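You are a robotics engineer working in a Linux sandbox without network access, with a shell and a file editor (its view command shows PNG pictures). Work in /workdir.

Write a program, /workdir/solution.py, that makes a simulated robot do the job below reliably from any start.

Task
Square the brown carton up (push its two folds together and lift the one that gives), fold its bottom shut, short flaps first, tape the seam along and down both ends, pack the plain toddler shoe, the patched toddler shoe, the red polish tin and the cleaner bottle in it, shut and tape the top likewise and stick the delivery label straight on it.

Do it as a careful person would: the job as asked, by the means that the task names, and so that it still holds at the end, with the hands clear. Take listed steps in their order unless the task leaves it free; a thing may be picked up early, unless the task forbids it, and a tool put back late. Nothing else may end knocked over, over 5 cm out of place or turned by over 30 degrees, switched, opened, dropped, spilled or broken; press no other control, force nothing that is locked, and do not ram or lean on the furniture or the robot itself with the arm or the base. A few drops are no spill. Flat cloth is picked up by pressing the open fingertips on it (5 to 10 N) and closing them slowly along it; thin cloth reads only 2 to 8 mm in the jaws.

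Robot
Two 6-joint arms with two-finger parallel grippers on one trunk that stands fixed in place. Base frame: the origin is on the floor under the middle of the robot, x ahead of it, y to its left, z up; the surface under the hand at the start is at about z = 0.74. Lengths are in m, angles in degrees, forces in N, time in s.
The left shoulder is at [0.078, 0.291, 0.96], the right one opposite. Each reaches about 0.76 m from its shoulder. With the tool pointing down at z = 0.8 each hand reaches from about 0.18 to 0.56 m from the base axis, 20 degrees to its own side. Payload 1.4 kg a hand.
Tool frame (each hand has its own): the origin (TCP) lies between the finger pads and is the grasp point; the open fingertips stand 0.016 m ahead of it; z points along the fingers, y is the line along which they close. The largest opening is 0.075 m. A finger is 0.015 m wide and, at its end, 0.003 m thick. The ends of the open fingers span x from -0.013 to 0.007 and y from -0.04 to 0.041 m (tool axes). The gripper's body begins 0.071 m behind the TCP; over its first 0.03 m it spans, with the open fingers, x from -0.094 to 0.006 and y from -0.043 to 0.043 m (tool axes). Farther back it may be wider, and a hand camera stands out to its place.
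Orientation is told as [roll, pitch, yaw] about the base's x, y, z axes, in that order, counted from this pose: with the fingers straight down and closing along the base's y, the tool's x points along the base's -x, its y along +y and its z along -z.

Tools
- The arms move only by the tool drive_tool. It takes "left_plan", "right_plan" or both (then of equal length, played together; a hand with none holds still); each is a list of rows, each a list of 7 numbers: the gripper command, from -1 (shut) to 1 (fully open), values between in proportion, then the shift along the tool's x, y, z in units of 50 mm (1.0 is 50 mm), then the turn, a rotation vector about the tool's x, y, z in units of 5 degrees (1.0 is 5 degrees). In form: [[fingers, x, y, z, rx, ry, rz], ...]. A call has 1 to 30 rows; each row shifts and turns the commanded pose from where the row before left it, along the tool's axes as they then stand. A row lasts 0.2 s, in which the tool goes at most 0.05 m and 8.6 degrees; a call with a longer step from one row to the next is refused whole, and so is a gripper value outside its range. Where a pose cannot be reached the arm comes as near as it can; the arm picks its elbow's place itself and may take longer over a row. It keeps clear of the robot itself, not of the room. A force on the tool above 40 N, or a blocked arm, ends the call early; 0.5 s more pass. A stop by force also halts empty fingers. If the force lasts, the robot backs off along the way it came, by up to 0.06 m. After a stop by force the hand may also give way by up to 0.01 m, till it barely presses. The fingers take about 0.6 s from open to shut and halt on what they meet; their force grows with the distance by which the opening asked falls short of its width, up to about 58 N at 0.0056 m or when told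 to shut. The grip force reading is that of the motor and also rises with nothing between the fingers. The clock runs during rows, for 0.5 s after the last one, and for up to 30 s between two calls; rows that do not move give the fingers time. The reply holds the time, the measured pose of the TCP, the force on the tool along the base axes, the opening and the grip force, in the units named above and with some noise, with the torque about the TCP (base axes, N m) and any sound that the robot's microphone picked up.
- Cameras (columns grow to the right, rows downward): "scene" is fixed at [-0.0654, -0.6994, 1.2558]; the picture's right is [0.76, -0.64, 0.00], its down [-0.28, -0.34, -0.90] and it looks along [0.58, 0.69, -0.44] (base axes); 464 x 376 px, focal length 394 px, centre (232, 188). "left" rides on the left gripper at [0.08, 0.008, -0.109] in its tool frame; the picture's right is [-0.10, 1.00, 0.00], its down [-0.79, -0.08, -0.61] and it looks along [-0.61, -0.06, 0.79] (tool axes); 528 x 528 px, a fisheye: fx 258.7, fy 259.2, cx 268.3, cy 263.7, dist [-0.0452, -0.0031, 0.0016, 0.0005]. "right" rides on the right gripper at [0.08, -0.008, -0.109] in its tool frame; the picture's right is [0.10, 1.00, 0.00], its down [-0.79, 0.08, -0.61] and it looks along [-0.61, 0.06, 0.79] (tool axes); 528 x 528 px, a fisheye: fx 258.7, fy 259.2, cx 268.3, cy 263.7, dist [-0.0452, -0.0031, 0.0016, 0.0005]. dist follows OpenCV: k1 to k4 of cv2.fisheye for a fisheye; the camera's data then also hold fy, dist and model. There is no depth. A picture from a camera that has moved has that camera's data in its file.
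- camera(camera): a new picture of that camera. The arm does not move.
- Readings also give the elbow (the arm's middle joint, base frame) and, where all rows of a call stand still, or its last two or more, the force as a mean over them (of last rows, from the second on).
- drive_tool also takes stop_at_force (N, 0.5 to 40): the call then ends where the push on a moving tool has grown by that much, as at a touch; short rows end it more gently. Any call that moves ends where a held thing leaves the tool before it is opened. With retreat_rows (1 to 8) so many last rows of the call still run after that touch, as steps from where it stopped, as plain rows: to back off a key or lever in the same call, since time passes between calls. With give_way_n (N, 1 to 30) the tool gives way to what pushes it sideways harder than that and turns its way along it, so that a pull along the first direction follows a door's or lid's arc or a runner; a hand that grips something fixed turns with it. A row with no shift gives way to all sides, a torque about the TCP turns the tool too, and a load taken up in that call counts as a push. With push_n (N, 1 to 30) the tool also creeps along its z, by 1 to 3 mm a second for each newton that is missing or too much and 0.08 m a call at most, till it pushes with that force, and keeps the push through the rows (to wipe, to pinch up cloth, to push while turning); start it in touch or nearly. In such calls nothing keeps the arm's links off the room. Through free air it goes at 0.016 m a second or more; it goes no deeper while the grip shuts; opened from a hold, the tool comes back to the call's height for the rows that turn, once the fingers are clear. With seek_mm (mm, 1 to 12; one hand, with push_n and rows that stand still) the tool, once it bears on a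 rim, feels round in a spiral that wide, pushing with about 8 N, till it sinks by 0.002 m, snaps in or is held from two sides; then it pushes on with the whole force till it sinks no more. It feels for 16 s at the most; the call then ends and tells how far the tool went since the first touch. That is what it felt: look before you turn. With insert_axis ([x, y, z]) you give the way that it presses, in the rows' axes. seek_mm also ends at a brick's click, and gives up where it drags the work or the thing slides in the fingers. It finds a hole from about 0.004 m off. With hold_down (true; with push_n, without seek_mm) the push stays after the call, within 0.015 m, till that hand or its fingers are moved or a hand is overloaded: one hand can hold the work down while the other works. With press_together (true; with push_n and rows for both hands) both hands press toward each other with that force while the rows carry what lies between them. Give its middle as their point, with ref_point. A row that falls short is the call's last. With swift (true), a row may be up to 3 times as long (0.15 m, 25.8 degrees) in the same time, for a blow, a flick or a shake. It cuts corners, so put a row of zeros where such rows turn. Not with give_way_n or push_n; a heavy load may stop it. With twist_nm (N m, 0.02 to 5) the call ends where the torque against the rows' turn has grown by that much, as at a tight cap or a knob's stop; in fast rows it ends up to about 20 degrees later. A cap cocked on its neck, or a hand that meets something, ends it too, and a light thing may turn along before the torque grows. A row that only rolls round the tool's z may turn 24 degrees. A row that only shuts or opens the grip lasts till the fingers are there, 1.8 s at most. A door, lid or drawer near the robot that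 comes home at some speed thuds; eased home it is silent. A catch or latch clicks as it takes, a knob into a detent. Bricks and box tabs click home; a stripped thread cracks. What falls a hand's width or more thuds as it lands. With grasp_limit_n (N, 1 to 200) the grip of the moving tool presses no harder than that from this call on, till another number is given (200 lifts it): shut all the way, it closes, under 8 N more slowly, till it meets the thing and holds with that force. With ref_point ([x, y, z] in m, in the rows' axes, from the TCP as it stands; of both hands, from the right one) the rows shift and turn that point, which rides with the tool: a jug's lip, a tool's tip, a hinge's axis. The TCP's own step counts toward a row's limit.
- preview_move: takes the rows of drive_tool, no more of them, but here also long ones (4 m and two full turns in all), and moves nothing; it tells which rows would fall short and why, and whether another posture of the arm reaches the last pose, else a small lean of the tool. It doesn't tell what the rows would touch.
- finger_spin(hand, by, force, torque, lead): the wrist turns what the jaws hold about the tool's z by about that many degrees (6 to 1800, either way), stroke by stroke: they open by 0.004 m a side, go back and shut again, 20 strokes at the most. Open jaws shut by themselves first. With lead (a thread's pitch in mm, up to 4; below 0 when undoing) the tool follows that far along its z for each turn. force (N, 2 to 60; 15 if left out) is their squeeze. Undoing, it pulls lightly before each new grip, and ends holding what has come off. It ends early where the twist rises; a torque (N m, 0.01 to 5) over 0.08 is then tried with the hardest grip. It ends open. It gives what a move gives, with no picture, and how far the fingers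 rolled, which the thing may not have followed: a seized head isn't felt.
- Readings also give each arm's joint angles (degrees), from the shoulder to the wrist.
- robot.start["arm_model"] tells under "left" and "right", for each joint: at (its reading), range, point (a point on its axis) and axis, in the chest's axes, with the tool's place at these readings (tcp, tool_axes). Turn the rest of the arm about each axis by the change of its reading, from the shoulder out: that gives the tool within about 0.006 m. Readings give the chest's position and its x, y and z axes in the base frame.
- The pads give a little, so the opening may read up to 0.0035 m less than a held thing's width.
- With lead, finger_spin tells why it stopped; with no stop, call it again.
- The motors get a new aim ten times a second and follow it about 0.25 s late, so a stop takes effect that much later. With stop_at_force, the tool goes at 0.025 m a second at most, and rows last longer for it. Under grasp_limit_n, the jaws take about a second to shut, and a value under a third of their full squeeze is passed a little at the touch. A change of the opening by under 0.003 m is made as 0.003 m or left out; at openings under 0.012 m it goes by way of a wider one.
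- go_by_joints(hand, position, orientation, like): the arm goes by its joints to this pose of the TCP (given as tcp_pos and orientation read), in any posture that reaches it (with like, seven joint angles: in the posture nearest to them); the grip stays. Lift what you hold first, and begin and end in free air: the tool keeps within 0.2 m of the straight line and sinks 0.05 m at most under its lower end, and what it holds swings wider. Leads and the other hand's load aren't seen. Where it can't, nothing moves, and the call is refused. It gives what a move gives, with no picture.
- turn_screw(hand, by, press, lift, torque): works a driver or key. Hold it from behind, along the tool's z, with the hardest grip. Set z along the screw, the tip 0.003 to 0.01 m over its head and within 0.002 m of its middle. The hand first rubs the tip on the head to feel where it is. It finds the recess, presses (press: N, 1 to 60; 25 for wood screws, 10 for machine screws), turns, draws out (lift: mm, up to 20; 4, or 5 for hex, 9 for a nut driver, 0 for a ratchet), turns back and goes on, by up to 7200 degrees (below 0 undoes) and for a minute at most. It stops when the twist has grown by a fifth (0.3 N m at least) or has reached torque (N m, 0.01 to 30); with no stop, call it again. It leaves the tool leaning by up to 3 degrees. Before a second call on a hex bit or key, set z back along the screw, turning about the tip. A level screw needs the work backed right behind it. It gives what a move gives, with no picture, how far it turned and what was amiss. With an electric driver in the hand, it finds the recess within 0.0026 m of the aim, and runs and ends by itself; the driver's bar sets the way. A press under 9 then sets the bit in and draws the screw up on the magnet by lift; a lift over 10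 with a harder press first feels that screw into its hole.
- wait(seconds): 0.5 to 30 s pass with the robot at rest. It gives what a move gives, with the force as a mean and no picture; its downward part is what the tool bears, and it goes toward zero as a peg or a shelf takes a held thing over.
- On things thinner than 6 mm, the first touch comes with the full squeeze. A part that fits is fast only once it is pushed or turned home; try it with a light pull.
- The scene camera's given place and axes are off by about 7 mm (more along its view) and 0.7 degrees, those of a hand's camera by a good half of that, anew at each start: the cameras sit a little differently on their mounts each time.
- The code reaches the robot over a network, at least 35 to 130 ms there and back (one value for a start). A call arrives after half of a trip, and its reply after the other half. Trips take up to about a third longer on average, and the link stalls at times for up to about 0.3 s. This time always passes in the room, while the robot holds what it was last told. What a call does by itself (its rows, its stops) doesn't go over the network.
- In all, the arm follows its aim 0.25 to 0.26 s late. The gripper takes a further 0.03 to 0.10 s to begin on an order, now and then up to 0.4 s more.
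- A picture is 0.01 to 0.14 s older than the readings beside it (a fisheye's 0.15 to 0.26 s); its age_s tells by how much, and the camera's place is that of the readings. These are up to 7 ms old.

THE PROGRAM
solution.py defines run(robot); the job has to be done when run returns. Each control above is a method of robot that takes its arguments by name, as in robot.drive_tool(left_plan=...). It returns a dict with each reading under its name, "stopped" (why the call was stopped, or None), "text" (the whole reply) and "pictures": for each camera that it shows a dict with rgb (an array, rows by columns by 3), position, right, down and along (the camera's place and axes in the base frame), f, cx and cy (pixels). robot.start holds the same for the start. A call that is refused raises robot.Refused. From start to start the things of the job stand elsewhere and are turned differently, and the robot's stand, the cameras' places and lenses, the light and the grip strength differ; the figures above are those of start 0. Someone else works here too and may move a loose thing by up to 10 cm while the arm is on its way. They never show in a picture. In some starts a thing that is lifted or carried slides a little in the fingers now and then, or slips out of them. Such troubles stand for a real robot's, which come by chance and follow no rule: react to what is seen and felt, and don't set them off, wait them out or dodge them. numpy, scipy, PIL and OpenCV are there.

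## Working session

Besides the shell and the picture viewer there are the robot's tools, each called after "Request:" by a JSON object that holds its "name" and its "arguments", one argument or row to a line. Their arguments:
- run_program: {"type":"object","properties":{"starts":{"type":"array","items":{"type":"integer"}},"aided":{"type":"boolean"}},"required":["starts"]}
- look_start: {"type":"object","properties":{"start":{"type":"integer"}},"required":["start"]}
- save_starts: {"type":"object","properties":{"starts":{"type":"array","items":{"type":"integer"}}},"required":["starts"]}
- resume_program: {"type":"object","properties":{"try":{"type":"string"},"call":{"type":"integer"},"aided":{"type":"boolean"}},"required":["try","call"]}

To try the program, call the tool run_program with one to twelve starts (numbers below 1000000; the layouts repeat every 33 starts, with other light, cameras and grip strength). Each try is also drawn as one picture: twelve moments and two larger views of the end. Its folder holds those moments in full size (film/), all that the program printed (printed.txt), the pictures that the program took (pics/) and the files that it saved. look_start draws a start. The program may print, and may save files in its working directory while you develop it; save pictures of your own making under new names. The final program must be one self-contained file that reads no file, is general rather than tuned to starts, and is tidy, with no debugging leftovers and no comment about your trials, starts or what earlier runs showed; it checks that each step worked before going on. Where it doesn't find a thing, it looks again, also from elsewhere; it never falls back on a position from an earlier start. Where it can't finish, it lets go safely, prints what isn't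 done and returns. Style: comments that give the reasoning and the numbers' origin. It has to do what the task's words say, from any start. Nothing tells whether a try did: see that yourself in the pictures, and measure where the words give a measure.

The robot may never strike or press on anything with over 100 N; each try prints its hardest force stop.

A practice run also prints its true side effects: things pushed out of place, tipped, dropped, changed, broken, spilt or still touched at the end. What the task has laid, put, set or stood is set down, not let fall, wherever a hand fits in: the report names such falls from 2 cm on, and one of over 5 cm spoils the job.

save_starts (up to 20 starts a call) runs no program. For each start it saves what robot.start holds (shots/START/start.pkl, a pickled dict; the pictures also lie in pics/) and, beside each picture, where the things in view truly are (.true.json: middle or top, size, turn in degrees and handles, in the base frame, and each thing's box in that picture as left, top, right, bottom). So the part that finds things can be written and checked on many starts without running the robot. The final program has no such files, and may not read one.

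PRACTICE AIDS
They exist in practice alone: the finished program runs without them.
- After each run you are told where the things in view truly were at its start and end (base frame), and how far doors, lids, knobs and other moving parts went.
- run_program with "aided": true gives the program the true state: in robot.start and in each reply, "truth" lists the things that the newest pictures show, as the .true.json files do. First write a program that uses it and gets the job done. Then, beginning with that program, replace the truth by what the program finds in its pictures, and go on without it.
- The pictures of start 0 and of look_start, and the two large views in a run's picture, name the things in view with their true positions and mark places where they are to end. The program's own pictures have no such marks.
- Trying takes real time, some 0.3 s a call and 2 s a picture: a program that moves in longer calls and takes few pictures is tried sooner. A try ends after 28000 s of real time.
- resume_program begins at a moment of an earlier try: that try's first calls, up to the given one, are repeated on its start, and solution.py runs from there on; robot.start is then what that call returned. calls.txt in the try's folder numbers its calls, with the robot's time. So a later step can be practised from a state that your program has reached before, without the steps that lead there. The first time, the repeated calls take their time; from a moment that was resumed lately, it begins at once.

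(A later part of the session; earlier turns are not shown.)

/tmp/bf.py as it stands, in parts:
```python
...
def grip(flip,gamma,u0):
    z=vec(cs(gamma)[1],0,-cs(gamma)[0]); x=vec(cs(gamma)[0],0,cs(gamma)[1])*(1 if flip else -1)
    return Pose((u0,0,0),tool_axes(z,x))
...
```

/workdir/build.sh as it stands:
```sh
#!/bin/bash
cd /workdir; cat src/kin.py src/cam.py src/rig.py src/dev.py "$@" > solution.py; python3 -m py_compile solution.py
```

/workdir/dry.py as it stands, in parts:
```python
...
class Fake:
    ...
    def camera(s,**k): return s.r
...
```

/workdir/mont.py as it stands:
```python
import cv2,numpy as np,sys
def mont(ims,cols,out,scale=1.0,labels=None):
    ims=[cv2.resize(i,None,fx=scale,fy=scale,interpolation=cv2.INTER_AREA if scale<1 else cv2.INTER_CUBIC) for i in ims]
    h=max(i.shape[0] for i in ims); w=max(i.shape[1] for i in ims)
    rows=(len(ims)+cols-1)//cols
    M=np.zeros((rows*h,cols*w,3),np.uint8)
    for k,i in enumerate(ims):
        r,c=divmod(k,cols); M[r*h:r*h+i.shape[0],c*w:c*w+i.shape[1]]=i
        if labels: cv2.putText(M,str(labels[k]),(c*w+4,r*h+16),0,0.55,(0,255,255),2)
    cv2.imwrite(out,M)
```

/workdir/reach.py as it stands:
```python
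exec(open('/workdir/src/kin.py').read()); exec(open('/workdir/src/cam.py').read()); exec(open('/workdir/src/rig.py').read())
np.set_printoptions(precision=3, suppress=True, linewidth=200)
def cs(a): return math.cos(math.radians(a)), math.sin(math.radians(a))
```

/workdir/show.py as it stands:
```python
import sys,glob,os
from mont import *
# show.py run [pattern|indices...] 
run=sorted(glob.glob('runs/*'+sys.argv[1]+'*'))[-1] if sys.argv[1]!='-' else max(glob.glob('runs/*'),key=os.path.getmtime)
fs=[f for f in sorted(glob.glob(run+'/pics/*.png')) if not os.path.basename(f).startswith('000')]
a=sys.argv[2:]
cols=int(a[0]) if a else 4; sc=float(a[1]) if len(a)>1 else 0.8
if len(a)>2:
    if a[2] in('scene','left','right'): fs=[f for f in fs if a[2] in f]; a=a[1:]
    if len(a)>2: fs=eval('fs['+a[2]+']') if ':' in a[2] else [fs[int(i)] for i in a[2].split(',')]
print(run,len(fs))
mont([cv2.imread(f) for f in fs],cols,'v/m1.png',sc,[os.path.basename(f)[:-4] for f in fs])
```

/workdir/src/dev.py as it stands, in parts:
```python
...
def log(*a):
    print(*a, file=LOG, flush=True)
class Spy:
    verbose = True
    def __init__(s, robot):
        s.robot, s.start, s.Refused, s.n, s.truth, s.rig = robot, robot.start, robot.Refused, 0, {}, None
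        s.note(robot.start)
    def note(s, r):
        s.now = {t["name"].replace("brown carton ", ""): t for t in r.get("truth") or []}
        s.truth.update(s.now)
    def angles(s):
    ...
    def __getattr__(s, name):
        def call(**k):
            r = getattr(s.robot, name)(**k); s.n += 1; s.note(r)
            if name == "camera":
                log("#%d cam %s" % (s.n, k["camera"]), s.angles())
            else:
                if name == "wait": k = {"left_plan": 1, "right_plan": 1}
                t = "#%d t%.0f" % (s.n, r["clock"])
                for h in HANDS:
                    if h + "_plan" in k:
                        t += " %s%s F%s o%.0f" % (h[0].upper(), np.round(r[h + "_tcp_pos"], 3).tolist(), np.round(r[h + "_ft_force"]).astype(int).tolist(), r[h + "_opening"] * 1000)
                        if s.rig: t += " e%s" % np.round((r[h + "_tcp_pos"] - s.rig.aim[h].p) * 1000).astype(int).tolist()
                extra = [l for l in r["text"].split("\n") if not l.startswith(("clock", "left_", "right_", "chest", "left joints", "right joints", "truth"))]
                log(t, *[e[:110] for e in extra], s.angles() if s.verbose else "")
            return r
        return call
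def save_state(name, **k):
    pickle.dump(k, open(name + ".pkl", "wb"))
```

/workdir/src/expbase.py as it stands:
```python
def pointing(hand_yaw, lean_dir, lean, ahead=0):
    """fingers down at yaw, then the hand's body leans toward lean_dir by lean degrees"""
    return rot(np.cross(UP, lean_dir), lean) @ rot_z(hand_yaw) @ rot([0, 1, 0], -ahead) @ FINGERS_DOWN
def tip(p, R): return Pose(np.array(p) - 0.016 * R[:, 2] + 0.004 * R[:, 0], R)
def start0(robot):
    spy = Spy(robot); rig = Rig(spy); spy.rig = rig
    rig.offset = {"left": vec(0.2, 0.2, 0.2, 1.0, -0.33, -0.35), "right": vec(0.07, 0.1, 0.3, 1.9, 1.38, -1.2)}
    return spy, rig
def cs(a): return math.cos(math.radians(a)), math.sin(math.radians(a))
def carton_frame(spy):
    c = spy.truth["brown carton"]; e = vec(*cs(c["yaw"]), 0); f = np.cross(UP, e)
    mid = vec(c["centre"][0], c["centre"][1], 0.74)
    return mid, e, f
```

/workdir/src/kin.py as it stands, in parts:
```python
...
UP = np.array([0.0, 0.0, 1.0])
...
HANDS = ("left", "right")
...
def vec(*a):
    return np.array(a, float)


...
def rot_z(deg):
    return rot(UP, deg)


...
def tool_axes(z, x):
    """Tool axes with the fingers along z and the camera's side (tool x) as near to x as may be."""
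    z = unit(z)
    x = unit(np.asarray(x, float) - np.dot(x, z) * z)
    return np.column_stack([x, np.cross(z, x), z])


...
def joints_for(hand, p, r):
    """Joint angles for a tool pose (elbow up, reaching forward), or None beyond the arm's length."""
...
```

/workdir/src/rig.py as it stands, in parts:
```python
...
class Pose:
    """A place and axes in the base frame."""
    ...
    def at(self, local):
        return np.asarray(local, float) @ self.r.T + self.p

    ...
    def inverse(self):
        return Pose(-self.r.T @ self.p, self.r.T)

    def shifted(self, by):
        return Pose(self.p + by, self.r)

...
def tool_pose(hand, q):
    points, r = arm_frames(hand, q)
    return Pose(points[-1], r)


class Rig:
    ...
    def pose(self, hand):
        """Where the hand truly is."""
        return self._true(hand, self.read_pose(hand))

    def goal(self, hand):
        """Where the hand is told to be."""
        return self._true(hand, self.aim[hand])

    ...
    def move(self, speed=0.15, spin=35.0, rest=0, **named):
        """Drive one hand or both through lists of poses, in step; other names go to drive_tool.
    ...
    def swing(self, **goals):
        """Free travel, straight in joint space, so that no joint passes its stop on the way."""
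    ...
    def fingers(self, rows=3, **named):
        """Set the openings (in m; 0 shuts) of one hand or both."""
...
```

```bash
cd /workdir; cat >> src/expbase.py <<'E'
ROLLER = vec(0.227, -0.036, 0)
def gun_pose(c, s, along, z, beta):
    u = -(s * cs(beta)[0] + UP * cs(beta)[1]); v = -(s * cs(beta)[1] - UP * cs(beta)[0])
    R = np.column_stack([u, v, np.cross(u, v)])
    return Pose(vec(c[0], c[1], 0) + s * along + UP * z - R @ ROLLER, R)
def gun_grip(flip, u0, gamma=0, w=0.0):
    z = vec(cs(gamma)[1], 0, -cs(gamma)[0]); x = vec(cs(gamma)[0], 0, cs(gamma)[1]) * (1 if flip else -1)
    return Pose((u0, 0, w), tool_axes(z, x))
E
cat > src/exp.py <<'E'
def run(robot):
    spy, rig = start0(robot)
    G = Pose((0.38, -0.574, 0.769), rot_z(10)); g = gun_grip(0, 0.0, w=0.002)
    rig.fingers(right=0.06)
    rig.swing(right=(G @ g).shifted(0.08 * UP)); rig.move(speed=0.08, right=G @ g); rig.fingers(right=0)
    G2 = Pose((0.385, -0.61, 0.769), rot_z(35))
    rig.move(speed=0.08, right=[(G @ g).shifted(0.025 * UP), (G2 @ g).shifted(0.025 * UP), (G2 @ g).shifted(0.001 * UP)])
    rig.fingers(right=0.06); rig.move(right=(G2 @ g).shifted(0.1 * UP)); spy.camera(camera="right")
    t = spy.truth["red tape gun"]; log(t)
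    G2 = Pose(t["handles"][0], rot_z(t["yaw"])); g = gun_grip(1, 0.035, w=0.0)
    rig.swing(right=(G2 @ g).shifted(0.1 * UP)); rig.move(speed=0.08, right=G2 @ g); rig.fingers(right=0)
    spy.camera(camera="right")
    rig.move(speed=0.1, right=(G2 @ g).shifted(0.2 * UP))
    c = vec(0.47, -0.2, 0); s = vec(*cs(110), 0)
    rig.swing(right=gun_pose(c, s, -0.12, 0.86, 80) @ g)
    spy.camera(camera="scene"); log(spy.truth["red tape gun"], rig.pose("right").p)
    rig.fingers(left=0)
    R = pointing(-40, s, 0, 25)
    rig.swing(left=tip((0.45, -0.035, 0.82), R)); rig.move(speed=0.05, left=tip((0.45, -0.035, 0.738), R))
    spy.camera(camera="left")
    rig.move(speed=0.08, right=gun_pose(c, s, -0.12, 0.79, 80) @ g)
    spy.camera(camera="left"); spy.camera(camera="scene"); log(spy.truth["red tape gun"], rig.pose("right").p)
E
./build.sh src/expbase.py src/exp.py; python3 - <<'E'
exec(open('/workdir/reach.py').read()); exec(open('/workdir/src/expbase.py').read())
G2 = Pose((0.385, -0.61, 0.769), rot_z(35)); g = gun_grip(1, 0.035, w=0.0)
c = vec(0.47, -0.2, 0); s = vec(*cs(110), 0)
for T in (G2@g,(G2@g).shifted(.2*UP),gun_pose(c, s, -0.12, 0.86, 80) @ g,gun_pose(c, s, -0.12, 0.76, 80) @ g,gun_pose(c, s, 0, 0.76, 80) @ g,gun_pose(c, s, 0, 0.78, 140) @ g): print(T.p,joints_for('right',T.p,T.r))
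E
```

```text
[ 0.414 -0.59   0.769] [-44.777  50.737  80.86   48.403  90.    100.223]
[ 0.414 -0.59   0.969] [-44.777  43.577  46.88   89.543  90.    100.223]
[ 0.512 -0.315  1.055] [-12.41   -2.866 136.334 -43.468  57.59  -10.   ]
[ 0.512 -0.315  0.955] [-12.41   16.213 145.946 -72.159  57.59  -10.   ]
[ 0.471 -0.202  0.955] [ 10.861   9.26  156.106 -75.366  80.861 -10.   ]
[ 0.528 -0.36   0.876] [-24.66   45.422 131.305 -86.727  45.34   50.   ]
```

Request:
{"name": "run_program", "arguments": {
  "starts": [0],
  "aided": true
}}

```text
start 0: the program crashed; ended at 23 s after 12 calls; force stops 0; side effects: parcel gun is still touched; picture: runs/017_start0/film.png
truly, at the start (base frame, m): plain toddler shoe middle [0.385, 0.166, 0.761], turned -88.0 degrees; brown carton inside top [0.426, -0.129, 0.828], turned -95.0 degrees; patched toddler shoe middle [0.385, 0.074, 0.761], turned -91.0 degrees; red polish tin middle [0.431, 0.267, 0.752], turned 167.0 degrees; cleaner bottle middle [0.687, 0.007, 0.784], turned 69.0 degrees; delivery label middle [0.565, 0.185, 0.815], turned -90.0 degrees; brown carton left bottom flap middle [0.384, -0.089, 0.749], turned to 0.0 degrees (shut 90.0, open 0.0); brown carton front bottom flap middle [0.377, -0.124, 0.742], turned to 0.0 degrees (shut 90.0, open 0.0); brown carton left wall middle [0.479, -0.098, 0.749], turned to 2.0 degrees (shut 90.0, open 0.0); brown carton back bottom flap middle [0.361, -0.293, 0.752], turned to 0.0 degrees (shut 90.0, open 0.0); brown carton right bottom flap middle [0.362, -0.328, 0.745], turned to -0.0 degrees (shut 90.0, open 0.0); label feeder middle [0.591, 0.185, 0.777], turned -90.0 degrees; brown carton back wall middle [0.459, -0.302, 0.752], turned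 to 178.0 degrees (shut 90.0, open 0.0); brown carton left top flap middle [0.573, -0.107, 0.749], turned to 0.0 degrees (shut 90.0, open 0.0); brown carton right wall middle [0.456, -0.337, 0.745], turned to 2.0 degrees (shut 90.0, open 0.0); brown carton front top flap middle [0.574, -0.142, 0.742], turned to 0.0 degrees (shut 90.0, open 0.0)
truly, at the end (base frame, m): plain toddler shoe middle [0.385, 0.166, 0.761], turned -88.0 degrees; brown carton inside top [0.426, -0.129, 0.828], turned -95.0 degrees; patched toddler shoe middle [0.385, 0.074, 0.761], turned -91.0 degrees; red polish tin middle [0.431, 0.267, 0.752], turned 167.0 degrees; cleaner bottle middle [0.687, 0.007, 0.784], turned 69.0 degrees; delivery label middle [0.565, 0.185, 0.815], turned -90.0 degrees; red tape gun middle [0.457, -0.545, 0.769], turned 36.0 degrees; cone of thread middle [0.475, -0.76, 0.796], turned -90.0 degrees; brown carton right wall middle [0.456, -0.337, 0.745], turned to 2.0 degrees (shut 90.0, open 0.0); brown carton right bottom flap middle [0.362, -0.328, 0.745], turned to -0.0 degrees (shut 90.0, open 0.0); brown carton right top flap middle [0.551, -0.346, 0.745], turned to -0.0 degrees (shut 90.0, open 0.0); brown carton back wall middle [0.459, -0.302, 0.752], turned to 178.0 degrees (shut 90.0, open 0.0); brown carton back bottom flap middle [0.361, -0.293, 0.752], turned to 0.0 degrees (shut 90.0, open 0.0); brown carton back top flap middle [0.558, -0.312, 0.752], turned to 0.0 degrees (shut 90.0, open 0.0); shoe tacks can middle [0.725, -0.755, 0.779], turned -90.0 degrees; brown carton left bottom flap middle [0.384, -0.089, 0.749], turned to 0.0 degrees (shut 90.0, open 0.0)
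truly, parts that move: brown carton left bottom flap turns from 90 (shut) to 0 (open) degrees: 0 at the start, 0 to 0 on the way, 0 at the end; brown carton front bottom flap turns from 90 (shut) to 0 (open) degrees: 0 at the start, 0 to 0 on the way, 0 at the end; brown carton left wall turns from 90 (shut) to 0 (open) degrees: 2 at the start, 2 to 2 on the way, 2 at the end; brown carton back bottom flap turns from 90 (shut) to 0 (open) degrees: 0 at the start, 0 to 0 on the way, 0 at the end; brown carton right bottom flap turns from 90 (shut) to 0 (open) degrees: -0 at the start, -0 to -0 on the way, -0 at the end; brown carton back wall turns from 90 (shut) to 0 (open) degrees: 178 at the start, 178 to 178 on the way, 178 at the end; brown carton left top flap turns from 90 (shut) to 0 (open) degrees: 0 at the start, 0 to 0 on the way, 0 at the end; brown carton right wall turns from 90 (shut) to 0 (open) degrees: 2 at the start, 2 to 2 on the way, 2 at the end
Traceback (most recent call last):
  File "solution.py", line 374, in run
    rig.move(speed=0.1, right=(G2 @ g).shifted(0.2 * UP))
    ~~~~~~~~^^^^^^^^^^^^^^^^^^^^^^^^^^^^^^^^^^^^^^^^^^^^^
  File "solution.py", line 256, in move
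    aims[h] = [self._read(h, s) for s in steps]
               ~~~~~~~~~~^^^^^^
  File "solution.py", line 219, in _read
    raise Trouble(f"the {hand} hand cannot reach {np.round(true.p, 3)} {q}")
<run_path>.Trouble: the right hand cannot reach [ 0.418 -0.591  0.969] [-44.579   44.8931  44.0977  88.7092  88.62   101.691 ]
```

```bash
cd /workdir; d=$(ls -td runs/* | head -1); echo $d; cat $d/log.txt;  python3 show.py - 3 1.0
```

```text
runs/017_start0
#1 t1 R[0.26, -0.085, 1.004] F[-1, 0, -1] o60 e[0, 0, 0]  lew=2 riw=2
#2 t4 R[0.388, -0.574, 0.849] F[-6, 4, 0] o60 e[-2, 2, -3]  riw=2
#3 t6 R[0.389, -0.575, 0.774] F[-3, 2, 2] o60 e[-1, 1, 2]  riw=2
#4 t8 R[0.39, -0.576, 0.773] F[2, 0, 3] o22 e[-1, 0, 2]  riw=2
#5 t10 R[0.395, -0.613, 0.774] F[-5, 4, 4] o22 e[1, 0, 1]  riw=2
#6 t12 R[0.395, -0.613, 0.774] F[0, 1, 0] o60 e[1, 0, 2]  riw=2
#7 t13 R[0.394, -0.613, 0.872] F[-2, 2, -1] o60 e[-1, 0, 0]  riw=2
#8 cam right  riw=2
{'name': 'red tape gun', 'centre': [0.456, -0.544, 0.769], 'size': [0.307, 0.125, 0.058], 'yaw': 35.0, 'tilt': 0, 'foot_top_z': [0.74, 0.798], 'handles': [[0.389, -0.611, 0.769]]}
#9 t19 R[0.427, -0.596, 0.873] F[-4, 3, -1] o60 e[0, 0, 0]  riw=2
#10 t21 R[0.428, -0.596, 0.774] F[0, 0, 1] o60 e[1, 1, 2]  riw=2
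#11 t23 R[0.428, -0.596, 0.774] F[2, -1, 2] o22 e[0, 1, 2]  riw=2
#12 cam right  riw=2
runs/017_start0 2
```

```bash
cd /workdir; cat > src/exp.py <<'E'
def run(robot):
    spy, rig = start0(robot)
    rig.grip["right"] = -1.0; g = gun_grip(1, 0.035, w=0.002)
    rig.move(speed=0.1, right=rig.goal("right").shifted(0.13 * UP))
    c = vec(0.47, -0.2, 0); s = vec(*cs(110), 0)
    rig.swing(right=gun_pose(c, s, -0.12, 0.86, 80) @ g)
    def note(*cams):
        for cam in cams: spy.camera(camera=cam)
        t = spy.now.get("red tape gun")
        if t: log(t, "expect", (rig.pose("right") @ g.inverse()).at([0.0935, 0.017, 0]))
    note("scene")
    rig.fingers(left=0)
    R = pointing(-40, s, 0, 25)
    rig.swing(left=tip((0.45, -0.035, 0.82), R)); rig.move(speed=0.05, left=tip((0.45, -0.035, 0.738), R))
    rig.move(speed=0.08, right=gun_pose(c, s, -0.12, 0.79, 80) @ g)
    note("left", "scene")
    for z in (0.775, 0.77, 0.765, 0.76, 0.755):
        rig.move(speed=0.03, right=gun_pose(c, s, -0.12, z, 80) @ g)
    note("left", "scene")
    for al in (-0.11, -0.09, -0.06, -0.03):
        rig.move(speed=0.04, right=gun_pose(c, s, al, 0.755, 80) @ g)
    note("left", "scene")
    rig.move(speed=0.04, right=gun_pose(c, s, -0.03, 0.79, 80) @ g)
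    note("left", "scene")
E
./build.sh src/expbase.py src/exp.py
```

```text
(no output)
```

Request:
{"name": "resume_program", "arguments": {
  "try": "017_start0",
  "call": 11,
  "aided": true
}}

```text
start 0: the program ran to its end; ended at 50 s after 25 calls; force stops 0; side effects: parcel left is still touched; parcel gun is still touched; picture: runs/018_start0/film.png
truly, at the start (base frame, m): plain toddler shoe middle [0.385, 0.166, 0.761], turned -88.0 degrees; brown carton inside top [0.426, -0.129, 0.828], turned -95.0 degrees; patched toddler shoe middle [0.385, 0.074, 0.761], turned -91.0 degrees; red polish tin middle [0.431, 0.267, 0.752], turned 167.0 degrees; cleaner bottle middle [0.687, 0.007, 0.784], turned 69.0 degrees; delivery label middle [0.565, 0.185, 0.815], turned -90.0 degrees; brown carton left bottom flap middle [0.384, -0.089, 0.749], turned to 0.0 degrees (shut 90.0, open 0.0); brown carton front bottom flap middle [0.377, -0.124, 0.742], turned to 0.0 degrees (shut 90.0, open 0.0); brown carton left wall middle [0.479, -0.098, 0.749], turned to 2.0 degrees (shut 90.0, open 0.0); brown carton back bottom flap middle [0.361, -0.293, 0.752], turned to 0.0 degrees (shut 90.0, open 0.0); brown carton right bottom flap middle [0.362, -0.328, 0.745], turned to -0.0 degrees (shut 90.0, open 0.0); label feeder middle [0.591, 0.185, 0.777], turned -90.0 degrees; brown carton back wall middle [0.459, -0.302, 0.752], turned to 178.0 degrees (shut 90.0, open 0.0); brown carton left top flap middle [0.573, -0.107, 0.749], turned to 0.0 degrees (shut 90.0, open 0.0); brown carton right wall middle [0.456, -0.337, 0.745], turned to 2.0 degrees (shut 90.0, open 0.0); brown carton front top flap middle [0.574, -0.142, 0.742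], turned to 0.0 degrees (shut 90.0, open 0.0)
truly, at the end (base frame, m): brown carton middle [0.476, -0.134, 0.742], turned -96.0 degrees; plain toddler shoe middle [0.385, 0.166, 0.761], turned -88.0 degrees; brown carton inside top [0.427, -0.129, 0.828], turned -96.0 degrees; patched toddler shoe middle [0.385, 0.074, 0.761], turned -91.0 degrees; red polish tin middle [0.431, 0.267, 0.752], turned 167.0 degrees; cleaner bottle middle [0.687, 0.007, 0.784], turned 69.0 degrees; delivery label middle [0.565, 0.185, 0.815], turned -90.0 degrees; red tape gun middle [0.493, -0.25, 0.918], turned -67.0 degrees; brown carton left wall middle [0.479, -0.099, 0.748], turned to 2.0 degrees (shut 90.0, open 0.0); brown carton left bottom flap middle [0.385, -0.09, 0.748], turned to 0.0 degrees (shut 90.0, open 0.0); brown carton front bottom flap middle [0.378, -0.124, 0.742], turned to 0.0 degrees (shut 90.0, open 0.0); brown carton left top flap middle [0.574, -0.108, 0.748], turned to 0.0 degrees (shut 90.0, open 0.0); brown carton front top flap middle [0.574, -0.143, 0.742], turned to 0.0 degrees (shut 90.0, open 0.0); brown carton back wall middle [0.46, -0.303, 0.752], turned to 178.0 degrees (shut 90.0, open 0.0); brown carton back top flap middle [0.558, -0.312, 0.751], turned to 0.4 degrees (shut 90.0, open 0.0); brown carton right wall middle [0.456, -0.338, 0.745], turned to 2.0 degrees (shut 90.0, open 0.0)
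truly, parts that move: brown carton left bottom flap turns from 90 (shut) to 0 (open) degrees: 0 at the start, 0 to 0 on the way, 0 at the end; brown carton front bottom flap turns from 90 (shut) to 0 (open) degrees: 0 at the start, 0 to 0 on the way, 0 at the end; brown carton left wall turns from 90 (shut) to 0 (open) degrees: 2 at the start, 2 to 2 on the way, 2 at the end; brown carton back bottom flap turns from 90 (shut) to 0 (open) degrees: 0 at the start, 0 to 0 on the way, 0 at the end; brown carton right bottom flap turns from 90 (shut) to 0 (open) degrees: -0 at the start, -0 to -0 on the way, -0 at the end; brown carton back wall turns from 90 (shut) to 0 (open) degrees: 178 at the start, 178 to 178 on the way, 178 at the end; brown carton left top flap turns from 90 (shut) to 0 (open) degrees: 0 at the start, 0 to 0 on the way, 0 at the end; brown carton right wall turns from 90 (shut) to 0 (open) degrees: 2 at the start, 2 to 2 on the way, 2 at the end
```

```bash
cd /workdir; d=$(ls -td runs/* | head -1); echo $d; cat $d/log.txt | cut -c1-220;  python3 show.py - 3 1.0
```

```text
runs/018_start0
#1 t24 R[0.422, -0.6, 0.896] F[0, 1, -7] o22 e[-6, -5, -8]  riw=2
#2 t30 R[0.507, -0.311, 1.041] F[0, 0, -6] o22 e[-4, 1, -24]  lew=2 riw=2
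#3 cam scene  lew=2 riw=2
{'name': 'red tape gun', 'centre': [0.523, -0.331, 0.985], 'size': [0.307, 0.125, 0.058], 'yaw': -67.0, 'tilt': 90, 'foot_top_z': [0.825, 1.144], 'handles': [[0.513, -0.306, 1.076]]} expect [ 0.5112 -0.3373  0.9749]
#4 t32 L[0.295, 0.16, 1.003] F[0, 0, 0] o0 e[0, 0, 0]  lew=2 riw=2
#5 t34 L[0.444, -0.028, 0.839] F[-6, 4, 1] o0 e[-4, 3, 2]  lew=2
#6 t37 L[0.447, -0.031, 0.766] F[-6, 4, 19] o0 e[-1, 0, 11]  lew=2
#7 t38 R[0.505, -0.311, 0.974] F[1, 0, -1] o22 e[-5, 0, -21]  lew=2 riw=2
#8 cam left  lew=2 C[0.476, -0.133, 0.742] y-95 t0
#9 cam scene  lew=2 C[0.476, -0.133, 0.742] y-95 t0
{'name': 'red tape gun', 'centre': [0.522, -0.33, 0.919], 'size': [0.307, 0.125, 0.058], 'yaw': -65.0, 'tilt': 90, 'foot_top_z': [0.759, 1.078], 'handles': [[0.511, -0.304, 1.01]]} expect [ 0.5099 -0.3375  0.9076]
#10 t40 R[0.507, -0.311, 0.966] F[-1, -1, 0] o22 e[-4, 1, -14]  lew=2 C[0.476, -0.133, 0.742] y-95 t0
#11 t40 R[0.508, -0.311, 0.966] F[0, -1, 2] o22 e[-2, 1, -9]  lew=2 C[0.476, -0.133, 0.742] y-95 t0
#12 t41 R[0.509, -0.312, 0.965] F[0, 1, 3] o22 e[-2, 0, -5]  lew=2 C[0.476, -0.133, 0.742] y-95 t0
#13 t42 R[0.51, -0.311, 0.965] F[0, 0, 4] o22 e[-1, 1, 0]  lew=2 C[0.476, -0.133, 0.742] y-95 t0
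#14 t43 R[0.511, -0.312, 0.964] F[-1, -1, 4] o22 e[0, 0, 5]  lew=2 C[0.476, -0.133, 0.742] y-95 t0
#15 cam left  lew=2 C[0.476, -0.133, 0.742] y-95 t0
#16 cam scene  lew=2 C[0.476, -0.134, 0.742] y-95 t0
{'name': 'red tape gun', 'centre': [0.534, -0.331, 0.914], 'size': [0.307, 0.125, 0.058], 'yaw': -37.0, 'tilt': 96, 'foot_top_z': [0.75, 1.078], 'handles': [[0.513, -0.304, 1.003]]} expect [ 0.5223 -0.3391  0.9003]
#17 t44 R[0.509, -0.304, 0.965] F[3, -2, 1] o22 e[1, -2, 5]  lew=2 C[0.476, -0.134, 0.742] y-95 t0
#18 t45 R[0.503, -0.285, 0.965] F[2, -1, 0] o22 e[2, -1, 5]  lew=2 C[0.476, -0.134, 0.742] y-95 t0
#19 t46 R[0.491, -0.257, 0.965] F[0, -1, 4] o22 e[1, -2, 5]  lew=2 riw=2 C[0.476, -0.134, 0.742] y-96 t0
#20 t48 R[0.482, -0.228, 0.966] F[2, -1, -1] o22 e[2, -1, 5]  lew=2 riw=2 C[0.476, -0.134, 0.742] y-96 t0
#21 cam left  lew=2 riw=2 C[0.476, -0.134, 0.742] y-96 t0
#22 cam scene  lew=2 riw=2 C[0.476, -0.134, 0.742] y-96 t0
{'name': 'red tape gun', 'centre': [0.505, -0.25, 0.914], 'size': [0.307, 0.125, 0.058], 'yaw': -39.0, 'tilt': 96, 'foot_top_z': [0.75, 1.079], 'handles': [[0.483, -0.222, 1.003]]} expect [ 0.4938 -0.2569  0.9009]
#23 t49 R[0.476, -0.227, 0.973] F[2, 0, -9] o22 e[-4, 0, -23]  lew=2 riw=2 C[0.476, -0.134, 0.742] y-96 t0
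#24 cam left  lew=2 riw=2 C[0.476, -0.134, 0.742] y-96 t0
#25 cam scene  lew=2 riw=2 C[0.476, -0.134, 0.742] y-96 t0
{'name': 'red tape gun', 'centre': [0.493, -0.25, 0.918], 'size': [0.307, 0.125, 0.058], 'yaw': -67.0, 'tilt': 90, 'foot_top_z': [0.757, 1.079], 'handles': [[0.481, -0.221, 1.008]]} expect [ 0.4815 -0.2559  0.9069]
runs/018_start0 9
```

View /workdir/v/m1.png

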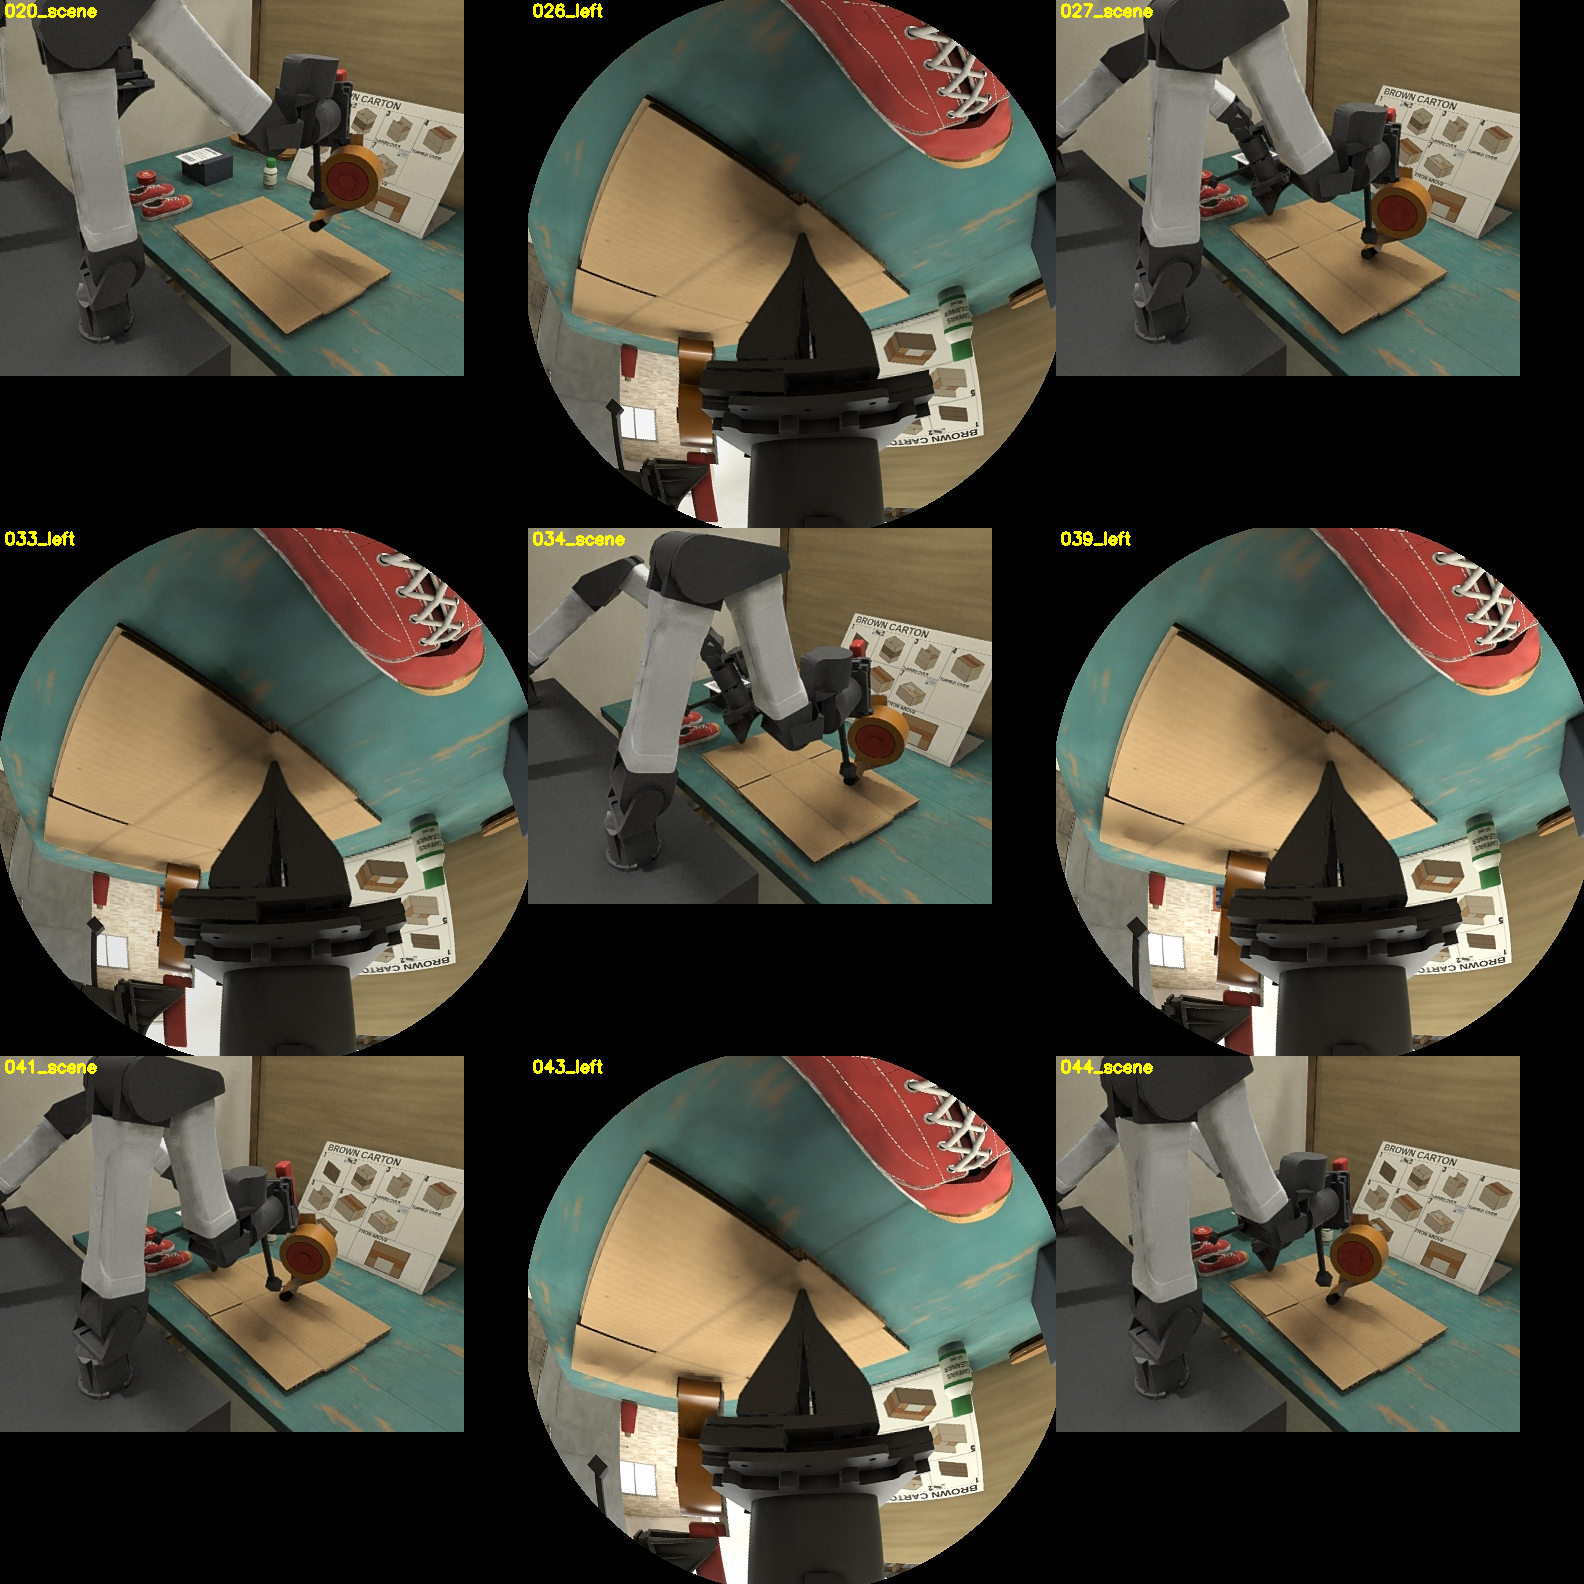

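```bash
cd /workdir; python3 - <<'E'
s=open('src/dev.py').read()
s=s.replace('''                extra = [l''','''                if s.rig:
                    for h in HANDS:
                        a = s.rig.aim[h]
                        JLOG.append((s.n, h, joints_for(h, a.p, a.r), np.delete(r[h + "_joint angles"], 2), r.get(h + "_mean force", r[h + "_ft_force"]), r[h + "_ft_torque"]))
                    pickle.dump(JLOG, open("jlog.pkl", "wb"))
                extra = [l''').replace('class Spy:','JLOG = []\nclass Spy:')
open('src/dev.py','w').write(s)
E
cat > src/exp.py <<'E'
def run(robot):
    spy, rig = start0(robot)
    rig.grip = {h: -1.0 for h in HANDS}; g = gun_grip(1, 0.035, w=0.002)
    c = vec(0.47, -0.2, 0); s = vec(*cs(110), 0)
    R = pointing(-40, s, 0, 25)
    rig.move(speed=0.05, left=tip((0.45, -0.035, 0.738), R), right=gun_pose(c, s, -0.10, 0.83, 80) @ g)
    def settle(T, n=2):
        for i in range(n):
            now, aim = rig.pose("right"), rig.goal("right")
            qa, qn, qt = [joints_for("right", X.p, X.r) for X in (aim, now, T)]
            rig.move(speed=0.05, right=tool_pose("right", qa + qt - qn), rest=2)
    for beta, z0 in ((50, 0.7665), (115, 0.7665)):
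        rig.move(right=gun_pose(c, s, -0.14, 0.83, beta) @ g)
        settle(gun_pose(c, s, -0.14, 0.775, beta) @ g)
        base = rig.goal("right"); qb = joints_for("right", base.p, base.r)
        T = gun_pose(c, s, -0.14, 0.775, beta) @ g; dq = qb - joints_for("right", T.p, T.r)
        def at(al, dz, pitch):
            T = gun_pose(c, s, al, 0.775 - dz, beta) @ g
            return tool_pose("right", joints_for("right", T.p, T.r) + dq + vec(0, 0, 0, pitch, 0, 0))
        for dz, p in ((0.008, 0), (0.012, 3), (0.016, 6), (0.02, 9)):
            rig.move(speed=0.03, right=at(-0.14, dz, p), rest=2)
        spy.camera(camera="scene"); log(spy.now.get("red tape gun"))
        for al in (-0.12, -0.09, -0.06):
            rig.move(speed=0.03, right=at(al, 0.02, 9), rest=2)
        spy.camera(camera="scene")
        rig.move(speed=0.05, right=at(-0.06, -0.02, 0), rest=2)
        spy.camera(camera="scene")
E
./build.sh src/expbase.py src/exp.py; tail -3 runs/018_start0/calls.txt
```

```text
34 49.4 s drive_tool
35 49.4 s camera
36 49.5 s camera
```

Request:
{"name": "resume_program", "arguments": {
  "try": "018_start0",
  "call": 18,
  "aided": true
}}

```text
start 0: the program ran to its end; ended at 79 s after 29 calls; force stops 0; side effects: parcel left is still touched; parcel gun is still touched; picture: runs/019_start0/film.png
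truly, at the start (base frame, m): plain toddler shoe middle [0.385, 0.166, 0.761], turned -88.0 degrees; brown carton inside top [0.426, -0.129, 0.828], turned -95.0 degrees; patched toddler shoe middle [0.385, 0.074, 0.761], turned -91.0 degrees; red polish tin middle [0.431, 0.267, 0.752], turned 167.0 degrees; cleaner bottle middle [0.687, 0.007, 0.784], turned 69.0 degrees; delivery label middle [0.565, 0.185, 0.815], turned -90.0 degrees; brown carton left bottom flap middle [0.384, -0.089, 0.749], turned to 0.0 degrees (shut 90.0, open 0.0); brown carton front bottom flap middle [0.377, -0.124, 0.742], turned to 0.0 degrees (shut 90.0, open 0.0); brown carton left wall middle [0.479, -0.098, 0.749], turned to 2.0 degrees (shut 90.0, open 0.0); brown carton back bottom flap middle [0.361, -0.293, 0.752], turned to 0.0 degrees (shut 90.0, open 0.0); brown carton right bottom flap middle [0.362, -0.328, 0.745], turned to -0.0 degrees (shut 90.0, open 0.0); label feeder middle [0.591, 0.185, 0.777], turned -90.0 degrees; brown carton back wall middle [0.459, -0.302, 0.752], turned to 178.0 degrees (shut 90.0, open 0.0); brown carton left top flap middle [0.573, -0.107, 0.749], turned to 0.0 degrees (shut 90.0, open 0.0); brown carton right wall middle [0.456, -0.337, 0.745], turned to 2.0 degrees (shut 90.0, open 0.0); brown carton front top flap middle [0.574, -0.142, 0.742], turned to 0.0 degrees (shut 90.0, open 0.0)
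truly, at the end (base frame, m): plain toddler shoe middle [0.385, 0.166, 0.761], turned -88.0 degrees; brown carton inside top [0.429, -0.131, 0.828], turned -96.0 degrees; patched toddler shoe middle [0.385, 0.074, 0.761], turned -91.0 degrees; red polish tin middle [0.431, 0.267, 0.752], turned 167.0 degrees; cleaner bottle middle [0.687, 0.007, 0.784], turned 69.0 degrees; delivery label middle [0.565, 0.185, 0.815], turned -90.0 degrees; red tape gun middle [0.534, -0.357, 0.897], turned 112.0 degrees; brown carton left wall middle [0.482, -0.101, 0.748], turned to 2.1 degrees (shut 90.0, open 0.0); brown carton left bottom flap middle [0.387, -0.091, 0.748], turned to 0.0 degrees (shut 90.0, open 0.0); brown carton front bottom flap middle [0.38, -0.126, 0.742], turned to 0.1 degrees (shut 90.0, open 0.0); brown carton left top flap middle [0.576, -0.111, 0.748], turned to 0.0 degrees (shut 90.0, open 0.0); brown carton back top flap middle [0.559, -0.315, 0.751], turned to 0.4 degrees (shut 90.0, open 0.0); brown carton right top flap middle [0.551, -0.35, 0.745], turned to -0.1 degrees (shut 90.0, open 0.0); brown carton back wall middle [0.46, -0.305, 0.752], turned to 178.0 degrees (shut 90.0, open 0.0); brown carton right wall middle [0.457, -0.34, 0.745], turned to 2.0 degrees (shut 90.0, open 0.0); label feeder middle [0.591, 0.185, 0.777], turned -90.0 degrees
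truly, parts that move: brown carton left bottom flap turns from 90 (shut) to 0 (open) degrees: 0 at the start, 0 to 0 on the way, 0 at the end; brown carton front bottom flap turns from 90 (shut) to 0 (open) degrees: 0 at the start, 0 to 0.1 on the way, 0.1 at the end; brown carton left wall turns from 90 (shut) to 0 (open) degrees: 2 at the start, 2 to 2.1 on the way, 2.1 at the end; brown carton back bottom flap turns from 90 (shut) to 0 (open) degrees: 0 at the start, 0 to 0 on the way, 0 at the end; brown carton right bottom flap turns from 90 (shut) to 0 (open) degrees: -0 at the start, -0 to -0 on the way, -0 at the end; brown carton back wall turns from 90 (shut) to 0 (open) degrees: 178 at the start, 178 to 178 on the way, 178 at the end; brown carton left top flap turns from 90 (shut) to 0 (open) degrees: 0 at the start, 0 to 0 on the way, 0 at the end; brown carton right wall turns from 90 (shut) to 0 (open) degrees: 2 at the start, 2 to 2 on the way, 2 at the end
```

```bash
cd /workdir; d=$(ls -td runs/* | head -1); echo $d; cat $d/log.txt | cut -c1-160 | sed 's/lew.*//';  python3 show.py - 3 1.2
```

```text
runs/019_start0
#1 t40 L[0.446, -0.03, 0.759] F[-10, 8, 31] o0 e[-2, 1, 4] R[0.5, -0.291, 1.032] F[0, -1, -8] o22 e[-4, 2, -3]  
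#2 t42 R[0.484, -0.237, 0.999] F[0, 0, 1] o22 e[0, 1, -12]  
#3 t44 R[0.49, -0.238, 0.956] F[-1, -1, -4] o22 e[4, 0, -10]  
#4 t44 R[0.49, -0.238, 0.956] F[0, 0, -3] o22 e[9, -1, -9] right hand out of reach, approached as far as the arm can: row 1 (row 1: joint 4 at its end (1 is at 
#5 t45 R[0.492, -0.239, 0.953] F[-1, 1, -8] o22 e[1, -1, 6] right hand out of reach, approached as far as the arm can: row 2 (row 2: joint 4 at its end (1 is at
#6 t47 R[0.492, -0.239, 0.94] F[-3, 0, 1] o22 e[3, -1, 9]  
#7 t49 R[0.493, -0.24, 0.937] F[-1, 1, 2] o22 e[6, -2, 23]  
#8 t50 R[0.494, -0.241, 0.933] F[0, 1, -2] o22 e[10, -2, 36]  
#9 cam scene  
{'name': 'red tape gun', 'centre': [0.516, -0.281, 0.903], 'size': [0.307, 0.125, 0.058], 'yaw': -71.0, 'tilt': 88, 'foot_top_z': [0.748, 1.058], 'handles': [[0
#10 t52 R[0.489, -0.225, 0.93] F[0, 0, 3] o22 e[12, -5, 33]  
#11 t54 R[0.477, -0.196, 0.928] F[1, 0, 1] o22 e[10, -4, 31]  
#12 t56 R[0.467, -0.166, 0.926] F[-1, -1, 3] o22 e[11, -3, 29]  
#13 cam scene  
#14 t59 R[0.462, -0.16, 0.976] F[0, 0, -8] o22 e[-1, 1, -1]  
#15 cam scene  
#16 t61 R[0.551, -0.435, 1.02] F[-5, 2, -4] o22 e[-3, 1, 23]  
#17 t64 R[0.558, -0.437, 0.944] F[-3, 2, -3] o22 e[3, 0, 26]  
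#18 t65 R[0.555, -0.437, 0.941] F[2, -1, -4] o22 e[3, -1, 25]  
#19 t66 R[0.555, -0.437, 0.934] F[-3, 1, -2] o22 e[4, -1, 26]  
#20 t68 R[0.555, -0.436, 0.926] F[-2, 2, 0] o22 e[5, -1, 30]  
#21 t70 R[0.554, -0.434, 0.92] F[-1, -1, 2] o22 e[8, -1, 36]  
#22 t71 R[0.552, -0.433, 0.912] F[-1, 1, 2] o22 e[9, -2, 40]  
#23 cam scene  
{'name': 'red tape gun', 'centre': [0.557, -0.42, 0.856], 'size': [0.307, 0.125, 0.058], 'yaw': 114.0, 'tilt': 87, 'foot_top_z': [0.693, 1.02], 'handles': [[0.5
#24 t73 R[0.545, -0.413, 0.909] F[2, -2, 0] o22 e[9, -1, 37]  
#25 t75 R[0.534, -0.386, 0.909] F[2, -2, 1] o22 e[9, -1, 38]  
#26 t77 R[0.525, -0.358, 0.91] F[1, -2, 2] o22 e[10, -1, 39]  
#27 cam scene  
#28 t79 R[0.527, -0.363, 0.956] F[2, -1, -6] o22 e[1, -1, 19]  
#29 cam scene  
runs/019_start0 6
```

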